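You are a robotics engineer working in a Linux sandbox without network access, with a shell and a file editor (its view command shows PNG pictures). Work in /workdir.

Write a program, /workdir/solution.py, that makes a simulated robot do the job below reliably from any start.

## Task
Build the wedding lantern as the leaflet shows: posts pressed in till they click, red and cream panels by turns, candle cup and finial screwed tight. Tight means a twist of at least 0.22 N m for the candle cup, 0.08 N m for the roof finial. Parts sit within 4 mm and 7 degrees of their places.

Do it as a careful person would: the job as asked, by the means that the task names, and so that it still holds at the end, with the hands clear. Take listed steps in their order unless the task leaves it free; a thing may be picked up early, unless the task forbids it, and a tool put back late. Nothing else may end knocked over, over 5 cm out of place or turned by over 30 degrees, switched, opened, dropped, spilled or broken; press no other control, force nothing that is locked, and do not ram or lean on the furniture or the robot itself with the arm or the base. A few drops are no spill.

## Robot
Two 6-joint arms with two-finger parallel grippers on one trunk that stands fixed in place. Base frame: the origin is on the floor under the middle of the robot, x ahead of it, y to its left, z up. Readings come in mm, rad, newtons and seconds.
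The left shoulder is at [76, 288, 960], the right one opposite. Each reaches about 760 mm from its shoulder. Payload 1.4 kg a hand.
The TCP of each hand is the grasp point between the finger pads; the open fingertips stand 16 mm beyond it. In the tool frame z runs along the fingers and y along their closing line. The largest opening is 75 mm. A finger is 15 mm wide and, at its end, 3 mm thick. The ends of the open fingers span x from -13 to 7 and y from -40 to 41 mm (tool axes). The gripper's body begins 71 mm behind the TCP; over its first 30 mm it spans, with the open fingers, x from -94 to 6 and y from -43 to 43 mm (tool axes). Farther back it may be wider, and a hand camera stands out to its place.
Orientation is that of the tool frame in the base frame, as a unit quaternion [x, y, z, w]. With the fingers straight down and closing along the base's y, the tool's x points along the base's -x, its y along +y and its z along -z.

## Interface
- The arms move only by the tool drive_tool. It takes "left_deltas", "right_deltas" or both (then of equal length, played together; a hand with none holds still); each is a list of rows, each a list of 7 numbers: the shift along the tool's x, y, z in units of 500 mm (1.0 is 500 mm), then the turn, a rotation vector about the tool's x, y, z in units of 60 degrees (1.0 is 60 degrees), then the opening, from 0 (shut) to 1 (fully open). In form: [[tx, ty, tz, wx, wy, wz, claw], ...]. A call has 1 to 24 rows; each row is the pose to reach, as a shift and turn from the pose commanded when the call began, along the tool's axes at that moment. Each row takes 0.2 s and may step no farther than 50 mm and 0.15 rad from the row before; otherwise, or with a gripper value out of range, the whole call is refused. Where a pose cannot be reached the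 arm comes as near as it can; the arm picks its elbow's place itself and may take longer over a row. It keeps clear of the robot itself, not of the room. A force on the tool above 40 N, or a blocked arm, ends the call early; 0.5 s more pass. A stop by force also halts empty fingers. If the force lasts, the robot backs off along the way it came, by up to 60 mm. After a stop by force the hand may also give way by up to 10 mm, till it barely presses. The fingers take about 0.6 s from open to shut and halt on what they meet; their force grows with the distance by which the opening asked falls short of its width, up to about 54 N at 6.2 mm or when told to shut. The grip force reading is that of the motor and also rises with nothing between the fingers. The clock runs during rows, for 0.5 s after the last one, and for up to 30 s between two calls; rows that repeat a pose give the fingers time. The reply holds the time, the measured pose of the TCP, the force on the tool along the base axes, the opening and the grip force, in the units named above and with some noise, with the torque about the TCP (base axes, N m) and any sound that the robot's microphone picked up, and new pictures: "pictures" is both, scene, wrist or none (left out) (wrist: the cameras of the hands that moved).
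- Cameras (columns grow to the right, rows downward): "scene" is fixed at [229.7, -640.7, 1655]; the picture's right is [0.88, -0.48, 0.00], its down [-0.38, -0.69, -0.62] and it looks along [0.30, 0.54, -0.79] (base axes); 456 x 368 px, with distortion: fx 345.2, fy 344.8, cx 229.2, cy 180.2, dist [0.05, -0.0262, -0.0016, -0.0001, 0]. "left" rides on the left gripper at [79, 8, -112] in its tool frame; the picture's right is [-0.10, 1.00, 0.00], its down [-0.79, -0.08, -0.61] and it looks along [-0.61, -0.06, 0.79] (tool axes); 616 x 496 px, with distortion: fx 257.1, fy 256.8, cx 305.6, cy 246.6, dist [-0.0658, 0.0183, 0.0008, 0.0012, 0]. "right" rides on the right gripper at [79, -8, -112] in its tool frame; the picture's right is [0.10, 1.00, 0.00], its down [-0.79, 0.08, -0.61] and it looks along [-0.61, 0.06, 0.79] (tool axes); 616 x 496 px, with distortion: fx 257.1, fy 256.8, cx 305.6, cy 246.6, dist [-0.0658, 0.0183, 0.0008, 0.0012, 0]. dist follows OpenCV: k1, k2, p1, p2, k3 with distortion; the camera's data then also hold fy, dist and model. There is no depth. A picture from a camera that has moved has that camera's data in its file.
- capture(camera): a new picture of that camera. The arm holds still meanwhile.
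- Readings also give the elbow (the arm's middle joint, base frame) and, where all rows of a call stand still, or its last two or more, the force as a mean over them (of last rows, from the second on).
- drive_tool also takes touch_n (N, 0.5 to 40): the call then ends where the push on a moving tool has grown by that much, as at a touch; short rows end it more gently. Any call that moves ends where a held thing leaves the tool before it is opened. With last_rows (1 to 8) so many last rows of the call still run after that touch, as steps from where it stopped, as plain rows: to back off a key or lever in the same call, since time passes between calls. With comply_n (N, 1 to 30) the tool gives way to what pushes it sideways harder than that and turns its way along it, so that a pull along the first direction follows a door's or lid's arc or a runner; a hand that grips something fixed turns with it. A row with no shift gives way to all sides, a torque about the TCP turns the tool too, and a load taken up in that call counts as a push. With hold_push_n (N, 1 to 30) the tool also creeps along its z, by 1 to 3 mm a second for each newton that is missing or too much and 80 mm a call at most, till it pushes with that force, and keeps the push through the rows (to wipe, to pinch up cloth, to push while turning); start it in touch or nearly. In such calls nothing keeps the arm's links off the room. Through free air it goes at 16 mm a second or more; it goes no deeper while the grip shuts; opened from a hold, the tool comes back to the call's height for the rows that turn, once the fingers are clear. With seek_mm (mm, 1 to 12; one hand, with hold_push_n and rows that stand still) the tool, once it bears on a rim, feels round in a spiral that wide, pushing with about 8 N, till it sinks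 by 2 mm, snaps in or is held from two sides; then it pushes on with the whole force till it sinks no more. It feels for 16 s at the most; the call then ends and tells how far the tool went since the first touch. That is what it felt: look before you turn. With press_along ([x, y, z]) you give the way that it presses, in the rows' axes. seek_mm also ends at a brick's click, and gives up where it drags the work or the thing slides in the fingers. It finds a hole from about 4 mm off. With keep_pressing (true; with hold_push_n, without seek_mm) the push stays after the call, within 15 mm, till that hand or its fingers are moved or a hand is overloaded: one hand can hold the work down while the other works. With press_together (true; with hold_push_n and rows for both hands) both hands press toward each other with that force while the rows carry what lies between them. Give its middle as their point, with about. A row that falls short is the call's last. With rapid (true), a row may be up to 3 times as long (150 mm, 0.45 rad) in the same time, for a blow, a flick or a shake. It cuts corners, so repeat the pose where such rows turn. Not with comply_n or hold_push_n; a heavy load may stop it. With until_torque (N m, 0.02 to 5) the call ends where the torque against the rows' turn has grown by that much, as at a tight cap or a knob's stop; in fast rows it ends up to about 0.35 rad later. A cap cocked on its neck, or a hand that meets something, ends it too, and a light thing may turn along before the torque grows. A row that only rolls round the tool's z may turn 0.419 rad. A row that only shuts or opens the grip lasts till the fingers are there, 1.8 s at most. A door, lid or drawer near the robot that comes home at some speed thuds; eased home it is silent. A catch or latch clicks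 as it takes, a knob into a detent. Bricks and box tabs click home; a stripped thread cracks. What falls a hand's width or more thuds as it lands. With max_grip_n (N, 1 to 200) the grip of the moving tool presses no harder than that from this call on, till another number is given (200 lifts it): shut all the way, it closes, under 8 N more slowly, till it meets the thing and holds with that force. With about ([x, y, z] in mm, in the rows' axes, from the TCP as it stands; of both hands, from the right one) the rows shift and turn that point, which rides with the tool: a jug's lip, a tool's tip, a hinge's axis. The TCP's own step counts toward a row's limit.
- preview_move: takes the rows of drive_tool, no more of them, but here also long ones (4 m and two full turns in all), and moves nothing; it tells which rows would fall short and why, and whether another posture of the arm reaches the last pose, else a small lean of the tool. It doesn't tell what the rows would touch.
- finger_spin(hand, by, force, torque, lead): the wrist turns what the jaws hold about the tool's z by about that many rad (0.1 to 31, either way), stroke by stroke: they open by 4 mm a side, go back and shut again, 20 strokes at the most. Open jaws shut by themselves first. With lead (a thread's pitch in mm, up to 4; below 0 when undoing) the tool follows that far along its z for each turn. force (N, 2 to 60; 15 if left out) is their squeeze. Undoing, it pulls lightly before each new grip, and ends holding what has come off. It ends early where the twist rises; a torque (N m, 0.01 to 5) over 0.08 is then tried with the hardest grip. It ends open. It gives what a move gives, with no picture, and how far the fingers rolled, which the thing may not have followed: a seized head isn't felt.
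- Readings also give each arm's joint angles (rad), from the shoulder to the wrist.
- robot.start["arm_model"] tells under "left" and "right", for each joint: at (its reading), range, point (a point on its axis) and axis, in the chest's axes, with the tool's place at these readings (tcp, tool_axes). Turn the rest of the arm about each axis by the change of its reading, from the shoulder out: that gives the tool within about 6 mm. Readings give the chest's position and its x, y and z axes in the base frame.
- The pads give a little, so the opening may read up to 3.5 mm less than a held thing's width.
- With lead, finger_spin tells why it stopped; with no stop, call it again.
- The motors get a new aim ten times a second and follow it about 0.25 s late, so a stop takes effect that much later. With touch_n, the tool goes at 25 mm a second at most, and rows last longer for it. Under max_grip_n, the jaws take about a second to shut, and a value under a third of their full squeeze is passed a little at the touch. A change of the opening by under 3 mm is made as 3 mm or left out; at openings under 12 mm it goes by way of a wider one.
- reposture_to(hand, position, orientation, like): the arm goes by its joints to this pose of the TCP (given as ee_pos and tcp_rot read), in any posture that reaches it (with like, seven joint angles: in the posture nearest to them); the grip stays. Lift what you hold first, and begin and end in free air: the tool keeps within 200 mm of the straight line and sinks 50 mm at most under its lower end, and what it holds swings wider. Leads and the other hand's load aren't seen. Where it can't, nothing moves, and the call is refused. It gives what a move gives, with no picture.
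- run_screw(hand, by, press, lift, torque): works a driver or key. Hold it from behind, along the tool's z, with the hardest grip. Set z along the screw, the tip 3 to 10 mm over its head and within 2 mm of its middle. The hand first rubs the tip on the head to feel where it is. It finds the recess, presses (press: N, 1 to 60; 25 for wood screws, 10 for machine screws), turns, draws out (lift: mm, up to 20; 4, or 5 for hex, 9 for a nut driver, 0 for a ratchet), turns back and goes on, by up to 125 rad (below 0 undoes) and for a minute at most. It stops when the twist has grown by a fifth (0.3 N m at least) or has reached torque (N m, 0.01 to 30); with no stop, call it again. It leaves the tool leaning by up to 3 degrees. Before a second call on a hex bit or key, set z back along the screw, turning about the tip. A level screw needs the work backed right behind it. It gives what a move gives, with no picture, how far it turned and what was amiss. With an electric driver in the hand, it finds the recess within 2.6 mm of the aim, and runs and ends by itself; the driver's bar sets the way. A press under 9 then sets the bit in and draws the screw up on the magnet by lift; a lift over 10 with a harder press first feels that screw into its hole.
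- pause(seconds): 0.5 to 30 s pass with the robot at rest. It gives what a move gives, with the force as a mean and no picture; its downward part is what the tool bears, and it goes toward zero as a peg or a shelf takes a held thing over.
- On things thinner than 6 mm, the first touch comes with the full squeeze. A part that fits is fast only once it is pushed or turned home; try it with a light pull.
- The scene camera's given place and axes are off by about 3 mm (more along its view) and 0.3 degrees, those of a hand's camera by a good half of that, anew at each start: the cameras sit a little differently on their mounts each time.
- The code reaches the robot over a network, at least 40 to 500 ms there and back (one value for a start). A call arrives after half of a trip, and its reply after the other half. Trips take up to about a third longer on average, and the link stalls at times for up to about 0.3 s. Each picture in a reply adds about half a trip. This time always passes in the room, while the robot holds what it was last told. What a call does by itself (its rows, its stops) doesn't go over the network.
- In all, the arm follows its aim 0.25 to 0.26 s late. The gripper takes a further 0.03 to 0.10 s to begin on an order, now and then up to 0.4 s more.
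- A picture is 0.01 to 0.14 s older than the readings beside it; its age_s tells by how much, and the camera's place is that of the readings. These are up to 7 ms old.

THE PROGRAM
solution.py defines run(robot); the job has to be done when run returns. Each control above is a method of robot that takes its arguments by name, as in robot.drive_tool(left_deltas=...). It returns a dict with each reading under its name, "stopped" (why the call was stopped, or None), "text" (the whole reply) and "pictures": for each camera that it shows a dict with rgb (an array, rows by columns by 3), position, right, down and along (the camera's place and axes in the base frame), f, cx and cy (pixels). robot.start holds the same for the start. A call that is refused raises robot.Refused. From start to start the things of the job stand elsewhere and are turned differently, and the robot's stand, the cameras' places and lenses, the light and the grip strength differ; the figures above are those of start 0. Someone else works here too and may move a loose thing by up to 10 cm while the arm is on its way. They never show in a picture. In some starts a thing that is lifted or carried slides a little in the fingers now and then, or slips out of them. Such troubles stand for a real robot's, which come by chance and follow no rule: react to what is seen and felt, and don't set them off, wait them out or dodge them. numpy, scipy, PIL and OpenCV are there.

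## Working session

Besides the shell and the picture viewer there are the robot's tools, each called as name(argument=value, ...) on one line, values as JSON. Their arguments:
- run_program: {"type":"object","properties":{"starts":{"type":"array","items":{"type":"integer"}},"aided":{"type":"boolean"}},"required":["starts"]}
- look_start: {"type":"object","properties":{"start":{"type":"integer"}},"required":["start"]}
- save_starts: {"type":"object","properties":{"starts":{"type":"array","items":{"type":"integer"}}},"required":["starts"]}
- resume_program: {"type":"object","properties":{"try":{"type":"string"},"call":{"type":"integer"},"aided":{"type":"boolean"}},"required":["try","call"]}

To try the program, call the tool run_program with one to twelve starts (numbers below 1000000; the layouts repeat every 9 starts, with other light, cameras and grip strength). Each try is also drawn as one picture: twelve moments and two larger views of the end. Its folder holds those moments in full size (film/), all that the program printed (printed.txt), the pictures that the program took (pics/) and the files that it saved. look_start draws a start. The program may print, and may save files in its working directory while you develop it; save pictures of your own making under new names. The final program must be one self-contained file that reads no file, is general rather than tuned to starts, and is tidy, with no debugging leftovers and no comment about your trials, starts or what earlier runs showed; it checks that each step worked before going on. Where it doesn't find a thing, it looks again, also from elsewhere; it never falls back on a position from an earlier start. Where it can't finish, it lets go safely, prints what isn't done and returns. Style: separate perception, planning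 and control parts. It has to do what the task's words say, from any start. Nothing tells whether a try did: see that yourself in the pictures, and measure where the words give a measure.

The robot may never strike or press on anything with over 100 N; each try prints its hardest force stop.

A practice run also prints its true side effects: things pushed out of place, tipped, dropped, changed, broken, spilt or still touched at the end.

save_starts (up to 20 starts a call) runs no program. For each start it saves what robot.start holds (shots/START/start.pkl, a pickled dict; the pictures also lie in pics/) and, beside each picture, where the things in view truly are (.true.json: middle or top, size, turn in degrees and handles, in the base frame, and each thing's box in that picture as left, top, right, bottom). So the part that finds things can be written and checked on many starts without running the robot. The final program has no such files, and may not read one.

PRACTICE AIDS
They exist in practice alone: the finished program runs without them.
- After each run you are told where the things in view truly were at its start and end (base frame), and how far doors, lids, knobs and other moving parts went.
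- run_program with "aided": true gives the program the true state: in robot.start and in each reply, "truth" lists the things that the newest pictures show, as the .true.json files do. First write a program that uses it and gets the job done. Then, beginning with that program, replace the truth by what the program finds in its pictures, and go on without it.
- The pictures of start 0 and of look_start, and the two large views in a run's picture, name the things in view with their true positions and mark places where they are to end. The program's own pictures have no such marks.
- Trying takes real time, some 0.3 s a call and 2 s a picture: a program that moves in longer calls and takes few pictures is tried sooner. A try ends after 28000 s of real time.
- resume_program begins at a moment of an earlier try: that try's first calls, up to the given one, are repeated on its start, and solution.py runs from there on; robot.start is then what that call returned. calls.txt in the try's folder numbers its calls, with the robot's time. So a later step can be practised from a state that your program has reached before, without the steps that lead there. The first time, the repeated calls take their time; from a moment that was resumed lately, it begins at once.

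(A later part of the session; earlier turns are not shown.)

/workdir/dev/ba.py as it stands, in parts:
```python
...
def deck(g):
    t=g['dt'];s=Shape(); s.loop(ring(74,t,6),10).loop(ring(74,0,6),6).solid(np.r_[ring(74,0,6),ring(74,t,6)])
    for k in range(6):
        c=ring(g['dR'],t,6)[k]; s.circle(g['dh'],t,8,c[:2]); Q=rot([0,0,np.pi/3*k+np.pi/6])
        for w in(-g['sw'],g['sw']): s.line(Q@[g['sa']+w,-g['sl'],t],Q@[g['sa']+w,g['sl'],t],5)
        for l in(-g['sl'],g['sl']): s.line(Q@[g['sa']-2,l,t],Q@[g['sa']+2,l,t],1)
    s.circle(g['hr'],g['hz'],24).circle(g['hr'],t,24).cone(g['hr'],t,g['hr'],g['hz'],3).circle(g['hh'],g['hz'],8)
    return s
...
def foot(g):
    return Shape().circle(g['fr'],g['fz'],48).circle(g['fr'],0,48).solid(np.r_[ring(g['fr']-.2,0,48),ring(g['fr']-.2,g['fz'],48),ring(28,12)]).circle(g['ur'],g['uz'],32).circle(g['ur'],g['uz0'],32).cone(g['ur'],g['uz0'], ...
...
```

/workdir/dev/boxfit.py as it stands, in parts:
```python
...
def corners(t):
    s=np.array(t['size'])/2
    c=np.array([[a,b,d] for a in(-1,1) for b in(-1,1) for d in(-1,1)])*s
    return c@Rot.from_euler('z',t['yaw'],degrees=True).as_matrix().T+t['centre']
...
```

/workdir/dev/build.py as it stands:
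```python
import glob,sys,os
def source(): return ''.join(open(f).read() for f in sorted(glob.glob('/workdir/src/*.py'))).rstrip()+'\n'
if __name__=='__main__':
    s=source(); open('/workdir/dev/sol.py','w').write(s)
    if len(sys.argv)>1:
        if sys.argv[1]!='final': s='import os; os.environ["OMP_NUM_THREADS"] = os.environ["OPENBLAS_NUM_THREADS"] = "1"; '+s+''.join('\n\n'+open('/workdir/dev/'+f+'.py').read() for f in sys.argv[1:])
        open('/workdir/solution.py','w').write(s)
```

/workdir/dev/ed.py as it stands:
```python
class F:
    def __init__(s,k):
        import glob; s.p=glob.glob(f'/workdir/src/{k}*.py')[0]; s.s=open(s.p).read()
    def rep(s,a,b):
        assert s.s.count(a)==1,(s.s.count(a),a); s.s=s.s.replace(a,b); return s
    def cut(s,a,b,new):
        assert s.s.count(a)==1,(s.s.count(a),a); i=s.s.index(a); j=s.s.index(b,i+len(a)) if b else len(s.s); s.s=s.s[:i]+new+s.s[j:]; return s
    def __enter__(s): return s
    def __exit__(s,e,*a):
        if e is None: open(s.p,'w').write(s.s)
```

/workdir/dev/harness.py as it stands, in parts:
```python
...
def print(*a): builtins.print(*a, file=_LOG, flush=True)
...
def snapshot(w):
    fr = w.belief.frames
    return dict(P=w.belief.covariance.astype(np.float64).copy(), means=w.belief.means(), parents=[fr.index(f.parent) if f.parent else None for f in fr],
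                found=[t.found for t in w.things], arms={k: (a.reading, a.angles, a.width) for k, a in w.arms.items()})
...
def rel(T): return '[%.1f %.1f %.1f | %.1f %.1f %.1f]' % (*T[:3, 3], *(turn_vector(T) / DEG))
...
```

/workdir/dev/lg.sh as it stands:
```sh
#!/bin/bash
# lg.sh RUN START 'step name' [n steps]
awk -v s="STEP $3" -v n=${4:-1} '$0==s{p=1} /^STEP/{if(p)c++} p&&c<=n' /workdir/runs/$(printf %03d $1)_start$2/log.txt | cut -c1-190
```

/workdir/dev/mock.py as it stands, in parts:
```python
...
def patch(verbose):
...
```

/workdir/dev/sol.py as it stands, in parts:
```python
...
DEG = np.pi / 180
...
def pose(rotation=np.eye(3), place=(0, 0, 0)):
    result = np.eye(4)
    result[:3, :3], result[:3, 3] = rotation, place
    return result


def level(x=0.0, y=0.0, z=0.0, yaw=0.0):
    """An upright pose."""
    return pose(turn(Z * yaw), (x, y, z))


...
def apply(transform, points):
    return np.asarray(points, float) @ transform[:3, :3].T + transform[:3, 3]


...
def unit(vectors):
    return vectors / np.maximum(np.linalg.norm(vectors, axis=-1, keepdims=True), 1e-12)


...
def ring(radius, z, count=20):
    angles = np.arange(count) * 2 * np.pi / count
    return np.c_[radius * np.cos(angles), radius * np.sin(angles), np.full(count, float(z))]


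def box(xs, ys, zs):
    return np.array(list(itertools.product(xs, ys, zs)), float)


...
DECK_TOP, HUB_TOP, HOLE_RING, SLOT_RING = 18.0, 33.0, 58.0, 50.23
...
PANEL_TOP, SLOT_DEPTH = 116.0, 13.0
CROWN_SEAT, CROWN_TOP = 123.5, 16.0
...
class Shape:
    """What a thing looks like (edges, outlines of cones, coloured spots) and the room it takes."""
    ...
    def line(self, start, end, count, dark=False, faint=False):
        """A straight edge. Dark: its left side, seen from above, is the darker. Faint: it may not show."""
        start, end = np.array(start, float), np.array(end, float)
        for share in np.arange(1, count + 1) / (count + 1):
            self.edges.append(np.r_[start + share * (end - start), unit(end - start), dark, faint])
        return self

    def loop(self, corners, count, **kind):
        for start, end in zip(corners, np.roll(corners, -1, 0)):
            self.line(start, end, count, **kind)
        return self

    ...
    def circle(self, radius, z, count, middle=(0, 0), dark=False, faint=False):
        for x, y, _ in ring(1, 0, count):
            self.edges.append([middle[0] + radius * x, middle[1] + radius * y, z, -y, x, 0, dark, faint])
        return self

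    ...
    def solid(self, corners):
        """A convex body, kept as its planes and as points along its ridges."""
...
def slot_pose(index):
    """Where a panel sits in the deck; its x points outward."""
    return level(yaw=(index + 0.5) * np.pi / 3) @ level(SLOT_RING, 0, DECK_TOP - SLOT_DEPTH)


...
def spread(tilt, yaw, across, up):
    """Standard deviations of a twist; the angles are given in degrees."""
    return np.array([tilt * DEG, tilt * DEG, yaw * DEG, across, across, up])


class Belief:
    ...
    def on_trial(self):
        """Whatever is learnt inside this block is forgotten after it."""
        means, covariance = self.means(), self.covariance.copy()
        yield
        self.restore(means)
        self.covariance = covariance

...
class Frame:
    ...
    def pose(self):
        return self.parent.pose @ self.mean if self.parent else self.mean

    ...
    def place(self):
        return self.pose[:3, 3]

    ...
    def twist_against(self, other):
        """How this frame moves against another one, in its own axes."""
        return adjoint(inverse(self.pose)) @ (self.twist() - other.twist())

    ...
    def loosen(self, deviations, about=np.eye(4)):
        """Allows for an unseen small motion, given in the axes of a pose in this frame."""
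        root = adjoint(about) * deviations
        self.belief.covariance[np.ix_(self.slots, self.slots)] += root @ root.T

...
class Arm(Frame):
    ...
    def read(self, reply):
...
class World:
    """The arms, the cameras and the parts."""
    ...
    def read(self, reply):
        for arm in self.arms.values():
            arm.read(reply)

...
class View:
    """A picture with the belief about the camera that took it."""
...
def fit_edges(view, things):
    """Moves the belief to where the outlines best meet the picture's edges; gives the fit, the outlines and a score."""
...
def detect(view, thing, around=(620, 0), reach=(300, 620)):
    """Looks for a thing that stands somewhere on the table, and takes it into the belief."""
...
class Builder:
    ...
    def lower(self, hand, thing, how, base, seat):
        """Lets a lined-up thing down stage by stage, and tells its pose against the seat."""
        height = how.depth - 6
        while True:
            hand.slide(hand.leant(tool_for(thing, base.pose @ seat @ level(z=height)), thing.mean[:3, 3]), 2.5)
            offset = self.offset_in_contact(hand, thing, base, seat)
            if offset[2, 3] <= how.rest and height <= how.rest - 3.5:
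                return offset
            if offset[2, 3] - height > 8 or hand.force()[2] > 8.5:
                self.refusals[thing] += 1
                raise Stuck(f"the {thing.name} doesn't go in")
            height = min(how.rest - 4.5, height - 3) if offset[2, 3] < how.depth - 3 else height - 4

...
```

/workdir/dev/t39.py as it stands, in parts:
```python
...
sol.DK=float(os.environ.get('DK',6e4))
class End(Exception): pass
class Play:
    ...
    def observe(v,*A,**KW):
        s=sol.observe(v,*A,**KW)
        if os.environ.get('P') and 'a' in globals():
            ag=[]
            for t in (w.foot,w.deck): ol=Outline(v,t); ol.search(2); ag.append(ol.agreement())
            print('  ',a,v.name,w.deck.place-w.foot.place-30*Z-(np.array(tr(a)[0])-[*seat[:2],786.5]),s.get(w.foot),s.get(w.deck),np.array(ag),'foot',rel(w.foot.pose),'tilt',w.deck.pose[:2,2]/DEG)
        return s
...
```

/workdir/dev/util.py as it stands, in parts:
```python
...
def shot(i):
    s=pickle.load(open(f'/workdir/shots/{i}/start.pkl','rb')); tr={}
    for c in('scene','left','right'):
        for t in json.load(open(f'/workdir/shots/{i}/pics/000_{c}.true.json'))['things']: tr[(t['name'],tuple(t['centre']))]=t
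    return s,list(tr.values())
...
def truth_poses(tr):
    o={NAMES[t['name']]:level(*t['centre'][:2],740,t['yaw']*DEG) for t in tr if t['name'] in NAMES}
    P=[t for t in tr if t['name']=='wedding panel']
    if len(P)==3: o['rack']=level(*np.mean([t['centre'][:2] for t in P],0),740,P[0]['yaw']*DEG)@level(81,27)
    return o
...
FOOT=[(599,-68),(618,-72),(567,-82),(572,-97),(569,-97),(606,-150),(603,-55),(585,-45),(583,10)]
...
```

```bash
cd /workdir/dev; python3 - <<'EOF'
from ed import F
with F('b') as f:
    f.rep('''    def cone(self,''','''    def uprights(self, corners, height, count):
        """The upright edges of a plate, which show only from the side."""
        for corner in corners:
            self.faces.append((corner, -Z, -0.5, Shape().line(corner, corner + Z * height, count, faint=True).edges))
        return self

    def cone(self,''')
    f.rep("    shape.solid(np.r_[ring(74, 0, 6), ring(74, DECK_TOP, 6)])\n","    shape.uprights(ring(74, 0, 6), DECK_TOP, 5).solid(np.r_[ring(74, 0, 6), ring(74, DECK_TOP, 6)])\n")
    f.rep(".loop(inner + Z * CROWN_TOP, 8)\n",".loop(inner + Z * CROWN_TOP, 8).uprights(outer, CROWN_TOP, 4)\n")
EOF
python3 build.py; export OMP_NUM_THREADS=1; P=1 V=1 python3 t39.py 28.48
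```

```text
   21 right [-3.9   0.68  0.84] True None [0.89 0.31] foot [569.5 -98.0 740.1 | 0.0 0.0 0.0] tilt [1.14 0.01]
   21 left [-3.84  0.72  0.8 ] True None [0.95 0.41] foot [568.3 -101.4 740.1 | -0.0 0.0 0.0] tilt [1.15 0.01]
   24 right [-3.38 -0.01  0.38] True True [0.89 1.  ] foot [567.0 -100.5 740.0 | -0.0 0.0 -0.0] tilt [1.31 0.28]
   24 left [-3.32  0.    0.34] True True [0.98 0.68] foot [567.1 -100.6 740.0 | -0.1 0.0 0.0] tilt [1.31 0.28]
   27 right [-3.6   0.61  0.16] True True [0.94 0.99] foot [566.6 -100.3 740.0 | -0.1 0.0 0.0] tilt [0.83 0.15]
   27 left [-2.97  0.65 -0.04] True True [0.98 0.76] foot [566.2 -99.9 740.0 | -0.1 0.0 0.0] tilt [0.84 0.16]
   30 right [-2.31  0.48 -0.61] True True [0.95 0.97] foot [566.2 -99.7 740.0 | -0.1 0.0 0.0] tilt [0.6  0.05]
   30 left [-2.23  0.48 -0.57] True True [0.98 0.65] foot [566.2 -99.5 740.0 | -0.1 0.0 0.0] tilt [0.6  0.05]
28.48 err [-2.23  0.48 -0.57] agree [0.95 0.95 0.98 0.65]
```

```bash
cd /workdir/dev; python3 - <<'EOF'
s=open('t39.py').read()
s=s.replace(",'foot',rel(w.foot.pose),'tilt',w.deck.pose[:2,2]/DEG)",",'sd',sd(),{t.name:x for t,x in s.items() if x is not None and t not in(w.foot,w.deck)},free(v))")
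s=s.replace("class End","""def sd(): J=w.deck.pose[:3,:3]@w.deck.twist_against(w.foot)[3:]; return np.sqrt(np.diag(J@w.belief.covariance@J.T))
def free(v):
    t=w.foot if v.camera.parent is w.deck.parent else w.deck
    with w.belief.on_trial():
        p=t.place.copy(); t.loosen(spread(0,0,3,0)); sc=fit_edges(v,[t])[2]; return t.name,t.place-p,round(sc,2)
class End""")
open('t39.py','w').write(s)
EOF
export OMP_NUM_THREADS=1; P=1 V=1 python3 t39.py 28.48 | sed 's/array//g; s/np.float64//'
```

```text
   21 right [-3.9   0.68  0.84] True None [0.89 0.31] sd [1.14 1.1  0.91] {'rack': True, 'post 1': True, 'roof': True} ('foot', ([-1.41,  0.04, -0.01]), (0.85))
   21 left [-3.84  0.72  0.8 ] True None [0.95 0.41] sd [1.13 1.1  0.91] {'candle': True, 'candle cup': True, 'finial': True} ('deck', ([ 1.42, -0.21, -0.37]), (0.72))
   24 right [-3.38 -0.01  0.38] True True [0.89 1.  ] sd [0.31 0.23 0.32] {'rack': True, 'roof': True} ('foot', ([-3.71,  0.68,  0.02]), (0.37))
   24 left [-3.32  0.    0.34] True True [0.98 0.68] sd [0.2  0.22 0.2 ] {'candle': True, 'candle cup': True, 'finial': True} ('deck', ([ 1.08,  0.71, -0.04]), (0.71))
   27 right [-3.6   0.61  0.16] True True [0.94 0.99] sd [0.28 0.2  0.29] {'rack': True, 'roof': True} ('foot', ([-2.82,  0.93,  0.01]), (0.32))
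   27 left [-2.97  0.65 -0.04] True True [0.98 0.76] sd [0.18 0.19 0.19] {'candle': True, 'candle cup': True, 'finial': True} ('deck', ([ 0.51, -0.05,  0.01]), (0.78))
   30 right [-2.31  0.48 -0.61] True True [0.95 0.97] sd [0.28 0.18 0.28] {'rack': True, 'roof': True} ('foot', ([-1.22,  0.08, -0.01]), (0.91))
   30 left [-2.23  0.48 -0.57] True True [0.98 0.65] sd [0.17 0.18 0.18] {'candle': True, 'candle cup': True, 'finial': True} ('deck', ([ 0.54, -0.27,  0.02]), (0.7))
28.48 err [-2.23  0.48 -0.57] agree [0.95 0.95 0.98 0.65]
```

```bash
cd /workdir/dev; python3 - <<'EOF'
from ed import F
with F('b') as f:
    f.rep('''    def face(self, corners, counts):''','''    def sided(self, middle, normal, least, marks):
        """Edges that show only where the cosine between a normal and the way to the eye exceeds a least value."""
        self.faces.append((middle, normal, least, marks.edges))
        return self

    def face(self, corners, counts):''')
    f.rep('''        self.faces.append((corners.mean(0), unit(np.cross(corners[2] - corners[1], corners[1] - corners[0])), 0.2, patch.edges))
        return self
''','''        return self.sided(corners.mean(0), unit(np.cross(corners[2] - corners[1], corners[1] - corners[0])), 0.2, patch)
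''')
    f.rep('''        for outward, edge in zip(ring(1, 0, count), Shape().circle(radius, z, count).edges):
            self.faces.append((outward * radius, -outward, -0.05, [edge]))
''','''        for outward in ring(1, 0, count):
            point, way = outward * radius + Z * z, np.cross(Z, outward)
            self.sided(point, -outward, -0.05, Shape().line(point - way, point + way, 1))
''')
    f.rep('''            self.faces.append((corner, -Z, -0.5, Shape().line(corner, corner + Z * height, count, faint=True).edges))
''','''            self.sided(corner, -Z, -0.5, Shape().line(corner, corner + Z * height, count, faint=True))
''')
    f.cut('''    for index, hole in enumerate(ring(HOLE_RING, 0, 6)):
        shape.circle(4.4''','''    shape.circle(16.2, HUB_TOP''','''    for index, hole in enumerate(ring(HOLE_RING, 0, 6)):
        slot = apply(slot_pose(index), box((-2.8, 2.8), (-20.5, 20.5), [SLOT_DEPTH]))
        marks = Shape().line(slot[2], slot[3], 6, dark=True).line(slot[1], slot[0], 6, dark=True)
        shape.sided(hole + Z * DECK_TOP, Z, 0.2, marks.circle(4.4, DECK_TOP, 8, hole, dark=True))
''')
EOF
python3 build.py; export OMP_NUM_THREADS=1; P=1 V=1 python3 t39.py 28.48 | sed 's/array//g; s/np.float64//; s/{.*}//'
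```

```text
   21 right [-3.85  0.67  0.84] True None [0.83 0.32] sd [1.14 1.1  0.91]  ('foot', ([-1.38,  0.05, -0.01]), (0.85))
   21 left [-3.8   0.72  0.81] True None [0.94 0.43] sd [1.14 1.1  0.91]  ('deck', ([ 1.33, -0.36, -0.47]), (0.93))
   24 right [-2.72  0.07  0.06] True True [0.94 0.95] sd [0.31 0.23 0.32]  ('foot', ([-3.91,  0.57,  0.01]), (0.4))
   24 left [-2.52  0.1  -0.04] True True [0.98 0.87] sd [0.19 0.22 0.21]  ('deck', ([ 0.23, -0.11, -0.01]), (0.87))
   27 right [-2.98  0.7  -0.21] True True [0.94 0.97] sd [0.28 0.19 0.29]  ('foot', ([-4.74, -0.37, -0.  ]), (0.32))
   27 left [-2.72  0.72 -0.18] True True [0.99 0.91] sd [0.18 0.19 0.19]  ('deck', ([ 0.28, -0.28,  0.01]), (0.92))
   30 right [-2.04  0.54 -0.75] True True [0.95 0.96] sd [0.28 0.18 0.28]  ('foot', ([-1.12,  0.1 , -0.01]), (0.91))
   30 left [-1.92  0.54 -0.65] True True [0.95 0.89] sd [0.17 0.18 0.18]  ('deck', ([ 0.15, -0.2 ,  0.01]), (0.89))
28.48 err [-1.92  0.54 -0.65] agree [0.89 0.91 0.95 0.89]
```

View /workdir/view/a.png

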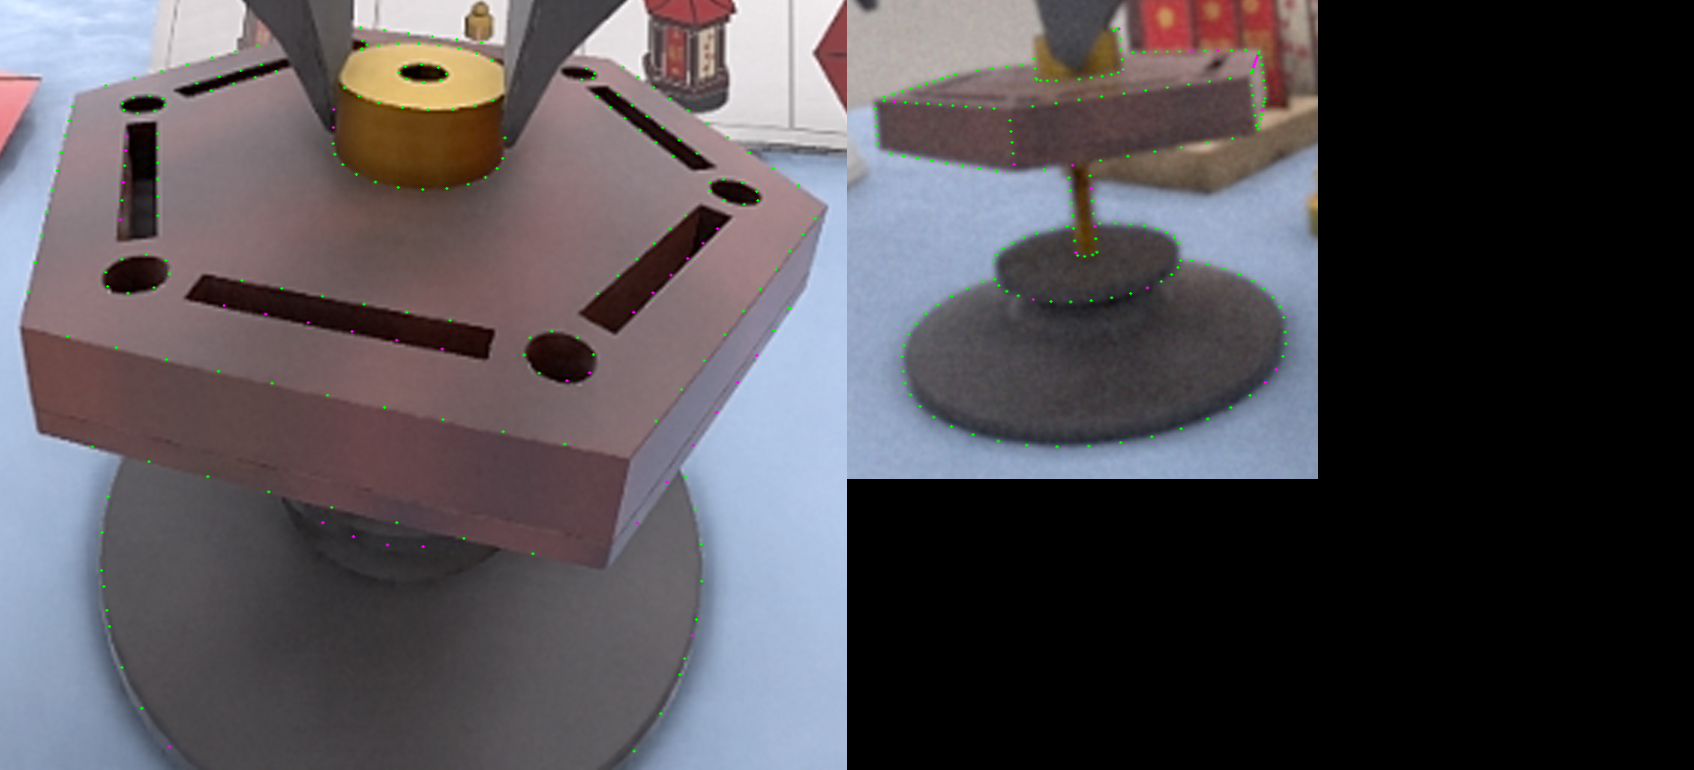

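```bash
cd /workdir/dev; python3 - <<'EOF'
from ed import F
with F('g') as f:
    f.rep('''            height = min(how.rest - 4.5, height - 3) if offset[2, 3] < how.depth - 3 else height - 4
''','''            sunk = how.depth - offset[2, 3]
            height = min(max(how.rest - 4.5, offset[2, 3] - sunk ** 2 / 2), height - 3) if sunk > 3 else height - 4
''')
EOF
cat > t42.py <<'EOF'
import re,glob,sys,collections
import numpy as np
c=collections.defaultdict(list)
for d in sorted(glob.glob('/workdir/runs/%s_*'%sys.argv[1])):
    for step in open(d+'/log.txt').read().split('STEP ')[1:]:
        name=step.split('\n')[0]; c[name].append(len(re.findall('^'+name+':',step,re.M)))
for k,v in c.items():
    if sum(v): print('%-20s'%k[:20],''.join('.123456789abcdefghij'[x] for x in v))
EOF
python3 t42.py '02[78]'
```

```text
the deck             ..1......8...1........4.
the candle cup       ..61....1.........2..2.
the candle           2....4.1.3...1.1.1.....
bringing the lantern ..............c........
post 1               ..1.......1........1..
post 2               ........2.............
post 3               ...1......1...........
post 5               ...............1......
post 6               ....1....1............
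red panel 1          .....5................
red panel 2          ...........1.1.......1
red panel 3          .........1.....1......
cream panel 2        8..1................c.
cream panel 3        .............1.1....
the crown            .................1..
the roof             ...........c........
```

```bash
cd /workdir/dev; for a in "27 30 the candle cup" "27 33 the candle" "28 46 the candle cup" "28 50 the candle cup"; do set -- $a; r=$1; s=$2; shift 2; echo "== $r $s $*"; ./lg.sh $r $s "$*" | grep -E "offset|:" | sed -E 's/ +/ /g; s/offset//; s/the candle( cup)?: the candle( cup)?//' | cut -c1-70 | tr '\n' ' ' | sed "s/doesn't go in/\n/g"; echo; done
```

```text
== 27 30 the candle cup
the candle cup: the fingers missed the candle cup  isn't where it was  isn't where it was  isn't where it was the candle cup: the fingers missed the candle cup  isn't where it was   [0.2 0.7 5.0 | -0.2 -0.1 0.6] [-0.8 0. 3.2]  cpu 15.3 00:02:00 
== 27 33 the candle
  [5.3 0.2 15.6 | 0.3 -1.6 -20.0] [-2.3 -1.8 2.8]   [8.1 0.2 15.7 | 0.4 -2.1 -20.0] [-1.3 -0.9 4.5]  
   [0.3 0.1 13.5 | -0.2 0.2 -20.0] [-2.2 -1.4 3.8]   [0.2 0.1 13.3 | -0.2 -0.2 -20.1] [-3.1 -2.1 10. ]  
   [-0.4 -0.2 13.3 | -0.3 0.2 -10.7] [-2.7 -1.7 8.1]   [-1.6 -0.4 12.9 | -1.2 4.3 -10.6] [-4.7 -2.3 11.5]  
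   [2.5 -0.5 13.6 | -0.1 -0.6 -40.2] [-2.1 -1.4 0.9]   [3.8 -1.2 13.8 | -0.2 -0.9 -40.4] [-5.3 -2.5 3.9]  
   [-1.4 0.1 8.6 | -0.4 1.1 -20.3] [-1.2 0. 0.1]   [-0.9 0.1 1.4 | -0.4 1.0 -20.3] [-0.5 0.1 3.9]  cpu 12.9 00:04:54 
== 28 46 the candle cup
  [0.7 -0.8 5.1 | -0.2 0.0 -20.3] [-4.8 -1.9 2.9]  cpu 7.2 01:20:15 
== 28 50 the candle cup
  [0.5 1.1 4.8 | 0.1 -0.0 20.0] [3. 0.8 3.4]  #295 drive_tool None ["right hand out of reach, approached as far as  the candle cup: the arm fell short the candle cup: the foot isn't where it was  cpu 9.3 01:22:52 
```

```bash
cd /workdir/dev; python3 - <<'EOF'
from ed import F
with F('d') as f:
    f.rep("np.arange(-round(0.4 / step), round(0.4 / step) + 1)","np.arange(-round(0.65 / step), round(0.65 / step) + 1)")
EOF
python3 build.py; export OMP_NUM_THREADS=1; ls *.py | tr '\n' ' '; cat > t43.py <<'EOF'
# scene detection on saved starts
from util import *
import sys
for i in range(18):
    s,tr=shot(i); w=World(s); v=View(w,'scene',s['pictures']['scene']); tp=truth_poses(tr); tp['foot']=level(*FOOT[i%9],740)
    for t in w.loose:
        if t.shape.radius>50: detect(v,t)
    print(i,*['%s %s'%(n[:2],round(math.dist(getattr(w,n).place,tp[n][:3,3])) if getattr(w,n).found else '-') for n in ('rack','foot','deck','roof','crown') if n in tp],end=' | ')
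EOF
python3 t43.py > /tmp/a & python3 mock2.py 3 7; wait; cat /tmp/a; python3 build.py harness x
```

```text
ba.py base.py boxfit.py build.py dv.py e1.py e2.py e3.py ed.py edge.py geo.py harness.py ik.py kin.py mock.py mock2.py mock3.py replay.py sheet.py show.py sol.py sol_old.py t.py t10.py t11.py t12.py t13.py t14.py t15.py t16.py t17.py t18.py t19.py t2.py t20.py t21.py t22.py t23.py t24.py t25.py t26.py t27.py t28.py t29.py t3.py t30.py t31.py t32.py t33.py t34.py t35.py t36.py t37.py t38.py t39.py t3b.py t4.py t40.py t41.py t42.py t5.py t6.py t7.py t8.py t9.py util.py x.py x_full.py y.py 3  t 1425 calls 788 pics 206 cpu 38 least 0.10 20/9 44/58 252/55 39/60 65/55 19/63 34/60 35/48 36/48 39/52 38/50 40/51 53/32 53/57 57/47 51/72 59/39 61/55 52/60 45/60 328/53
7  t 1403 calls 779 pics 195 cpu 34 least 0.09 18/9 43/62 250/48 38/66 65/60 19/63 33/60 32/49 35/40 43/44 40/55 39/53 52/34 51/59 59/48 48/73 56/31 57/62 44/61 44/56 328/53
0 ra 3 fo 3 de 4 ro 4 cr 5 | 1 ra 4 fo 3 de 4 ro 4 cr 4 | 2 ra 5 fo 5 de 6 ro 7 cr 7 | 3 ra 6 fo 8 de 10 ro 11 cr 11 | 4 ra 5 fo 1 de 2 ro 3 cr 2 | 5 ra 2 fo 4 de 6 ro 9 cr 8 | 6 ra 3 fo 2 de 3 ro 3 cr 3 | 7 ra 5 fo 3 de 2 ro 4 cr 2 | 8 ra 4 fo 3 de - ro 1 cr 2 | 9 ra 5 fo 3 de 4 ro 5 cr 5 | 10 ra 8 fo 10 de 11 ro 12 cr 13 | 11 ra 8 fo 9 de 8 ro 10 cr 10 | 12 ra 4 fo 4 de 4 ro 8 cr 6 | 13 ra 6 fo 5 de 5 ro 6 cr 5 | 14 ra 6 fo 8 de 9 ro 8 cr 9 | 15 ra 12 fo 11 de 7 ro 9 cr 7 | 16 ra 6 fo 5 de 4 ro 5 cr 3 | 17 ra 5 fo 6 de 8 ro 10 cr 9 | 
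```

```bash
cd /workdir; ls; ls dev; wc src/*; tail -30 solution.py
```

```text
dev
pics
runs
shots
solution.py
src
src_bak1
src_bak2
src_bak3
src_bak4
src_bak5
src_bak6
src_bak7
src_bak8
start0
view
ba.pkl
ba.py
base.py
boxfit.py
build.py
cams3.pkl
dv.py
e1.py
e2.py
e3.py
ed.py
edge.py
geo.py
harness.py
ik.py
kin.py
lg.sh
masks.pkl
mock.py
mock2.py
mock3.py
ov.sh
replay.py
sheet.py
show.py
sm.sh
sol.py
sol_old.py
t.py
t10.py
t11.py
t12.py
t13.py
t14.py
t15.py
t16.py
t17.py
t18.py
t19.py
t2.py
t20.py
t21.py
t22.py
t23.py
t24.py
t25.py
t26.py
t27.py
t28.py
t29.py
t3.py
t30.py
t31.py
t32.py
t33.py
t34.py
t35.py
t36.py
t37.py
t38.py
t39.py
t3b.py
t4.py
t40.py
t41.py
t42.py
t43.py
t5.py
t6.py
t7.py
t8.py
t9.py
util.py
x.py
x_full.py
y.py
   186    854   6665 src/a_geometry.py
   266   1652  13764 src/b_shapes.py
   334   1607  15140 src/c_belief.py
   482   3030  25441 src/d_vision.py
   423   2857  21665 src/e_planning.py
   180   1016   9377 src/f_control.py
   457   2412  23531 src/g_job.py
  2328  13428 115583 total
    steps = b.steps(); names = [n for n, _ in steps]
    for k in range(names.index(first) if first else 0, names.index(last) + 1 if last else len(steps)):
        print('STEP', names[k]); t0 = time.process_time()
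        if not b.attempt(*steps[k]): print('FAILED', names[k]); builtins.print('FAILED', names[k]); return False
        checkpoint(b, 's%d' % k); print('   cpu %.1f' % (time.process_time() - t0), time.strftime('%H:%M:%S'))
    return True
import sys as _sys
def _wrap(owner, name, after):
    f = owner[name] if isinstance(owner, dict) else getattr(owner, name)
    def g(*a, **k):
        r = f(*a, **k); after(r, _sys._getframe(1).f_locals, *a); return r
    owner.__setitem__(name, g) if isinstance(owner, dict) else setattr(owner, name, g)
_wrap(Hand, 'miss', lambda r, l, h, *a: print("     miss %.2f" % r, rel(inverse(l['base'].pose @ l['target']) @ l['thing'].pose), "slack %.2f" % (h.arm.mean[25] / DEG)))
_wrap(Builder, 'offset_in_contact', lambda r, l, b, h, *a: print("     offset", rel(r), h.force()))
_wrap(globals(), 'follow_slip', lambda r, l, v, t: print("     held", r, rel(t.mean), t.parent.width))
_wrap(globals(), 'best_match', lambda r, l, v, t, *a: print("     match", rel(inverse(t.pose) @ r)))
_wrap(globals(), 'follow_lean', lambda r, l, v, t: print("     placed", r, rel(inverse(l['where']) @ t.mean)))
_wrap(globals(), 'plan_stroke', lambda r, l, *a: print("   stroke", r[0], round((r[1] - r[2]) / DEG), round(r[3] / DEG)))
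_wrap(globals(), 'confirm', lambda r, l, v, ts, p, m, d: r and print("   confirmed", ts[0].name, p and p.name, rel(ts[0].mean)))
_wrap(Hand, 'twist', lambda r, l, h: print("      twist %.2f" % r, h.reply[f"{h.side}_moment"], h.force()))
_wrap(Hand, 'look', lambda r, l, h, *a: 'heights' in l and print("   height %.2f" % (inverse(l['seat']) @ l['thing'].mean)[2, 3], rel(l['base'].pose)))
_wrap(Hand, 'set_opening', lambda r, l, h, o, *a: o == 0 and print("   width", r, '#%d' % REC.n))


def script(robot):
    b = begin(robot); w = b.world
    b.ATTEMPTS = 12
    go(b)
    b.ATTEMPTS = 6; print('STEP end')
    b.let_go()
```

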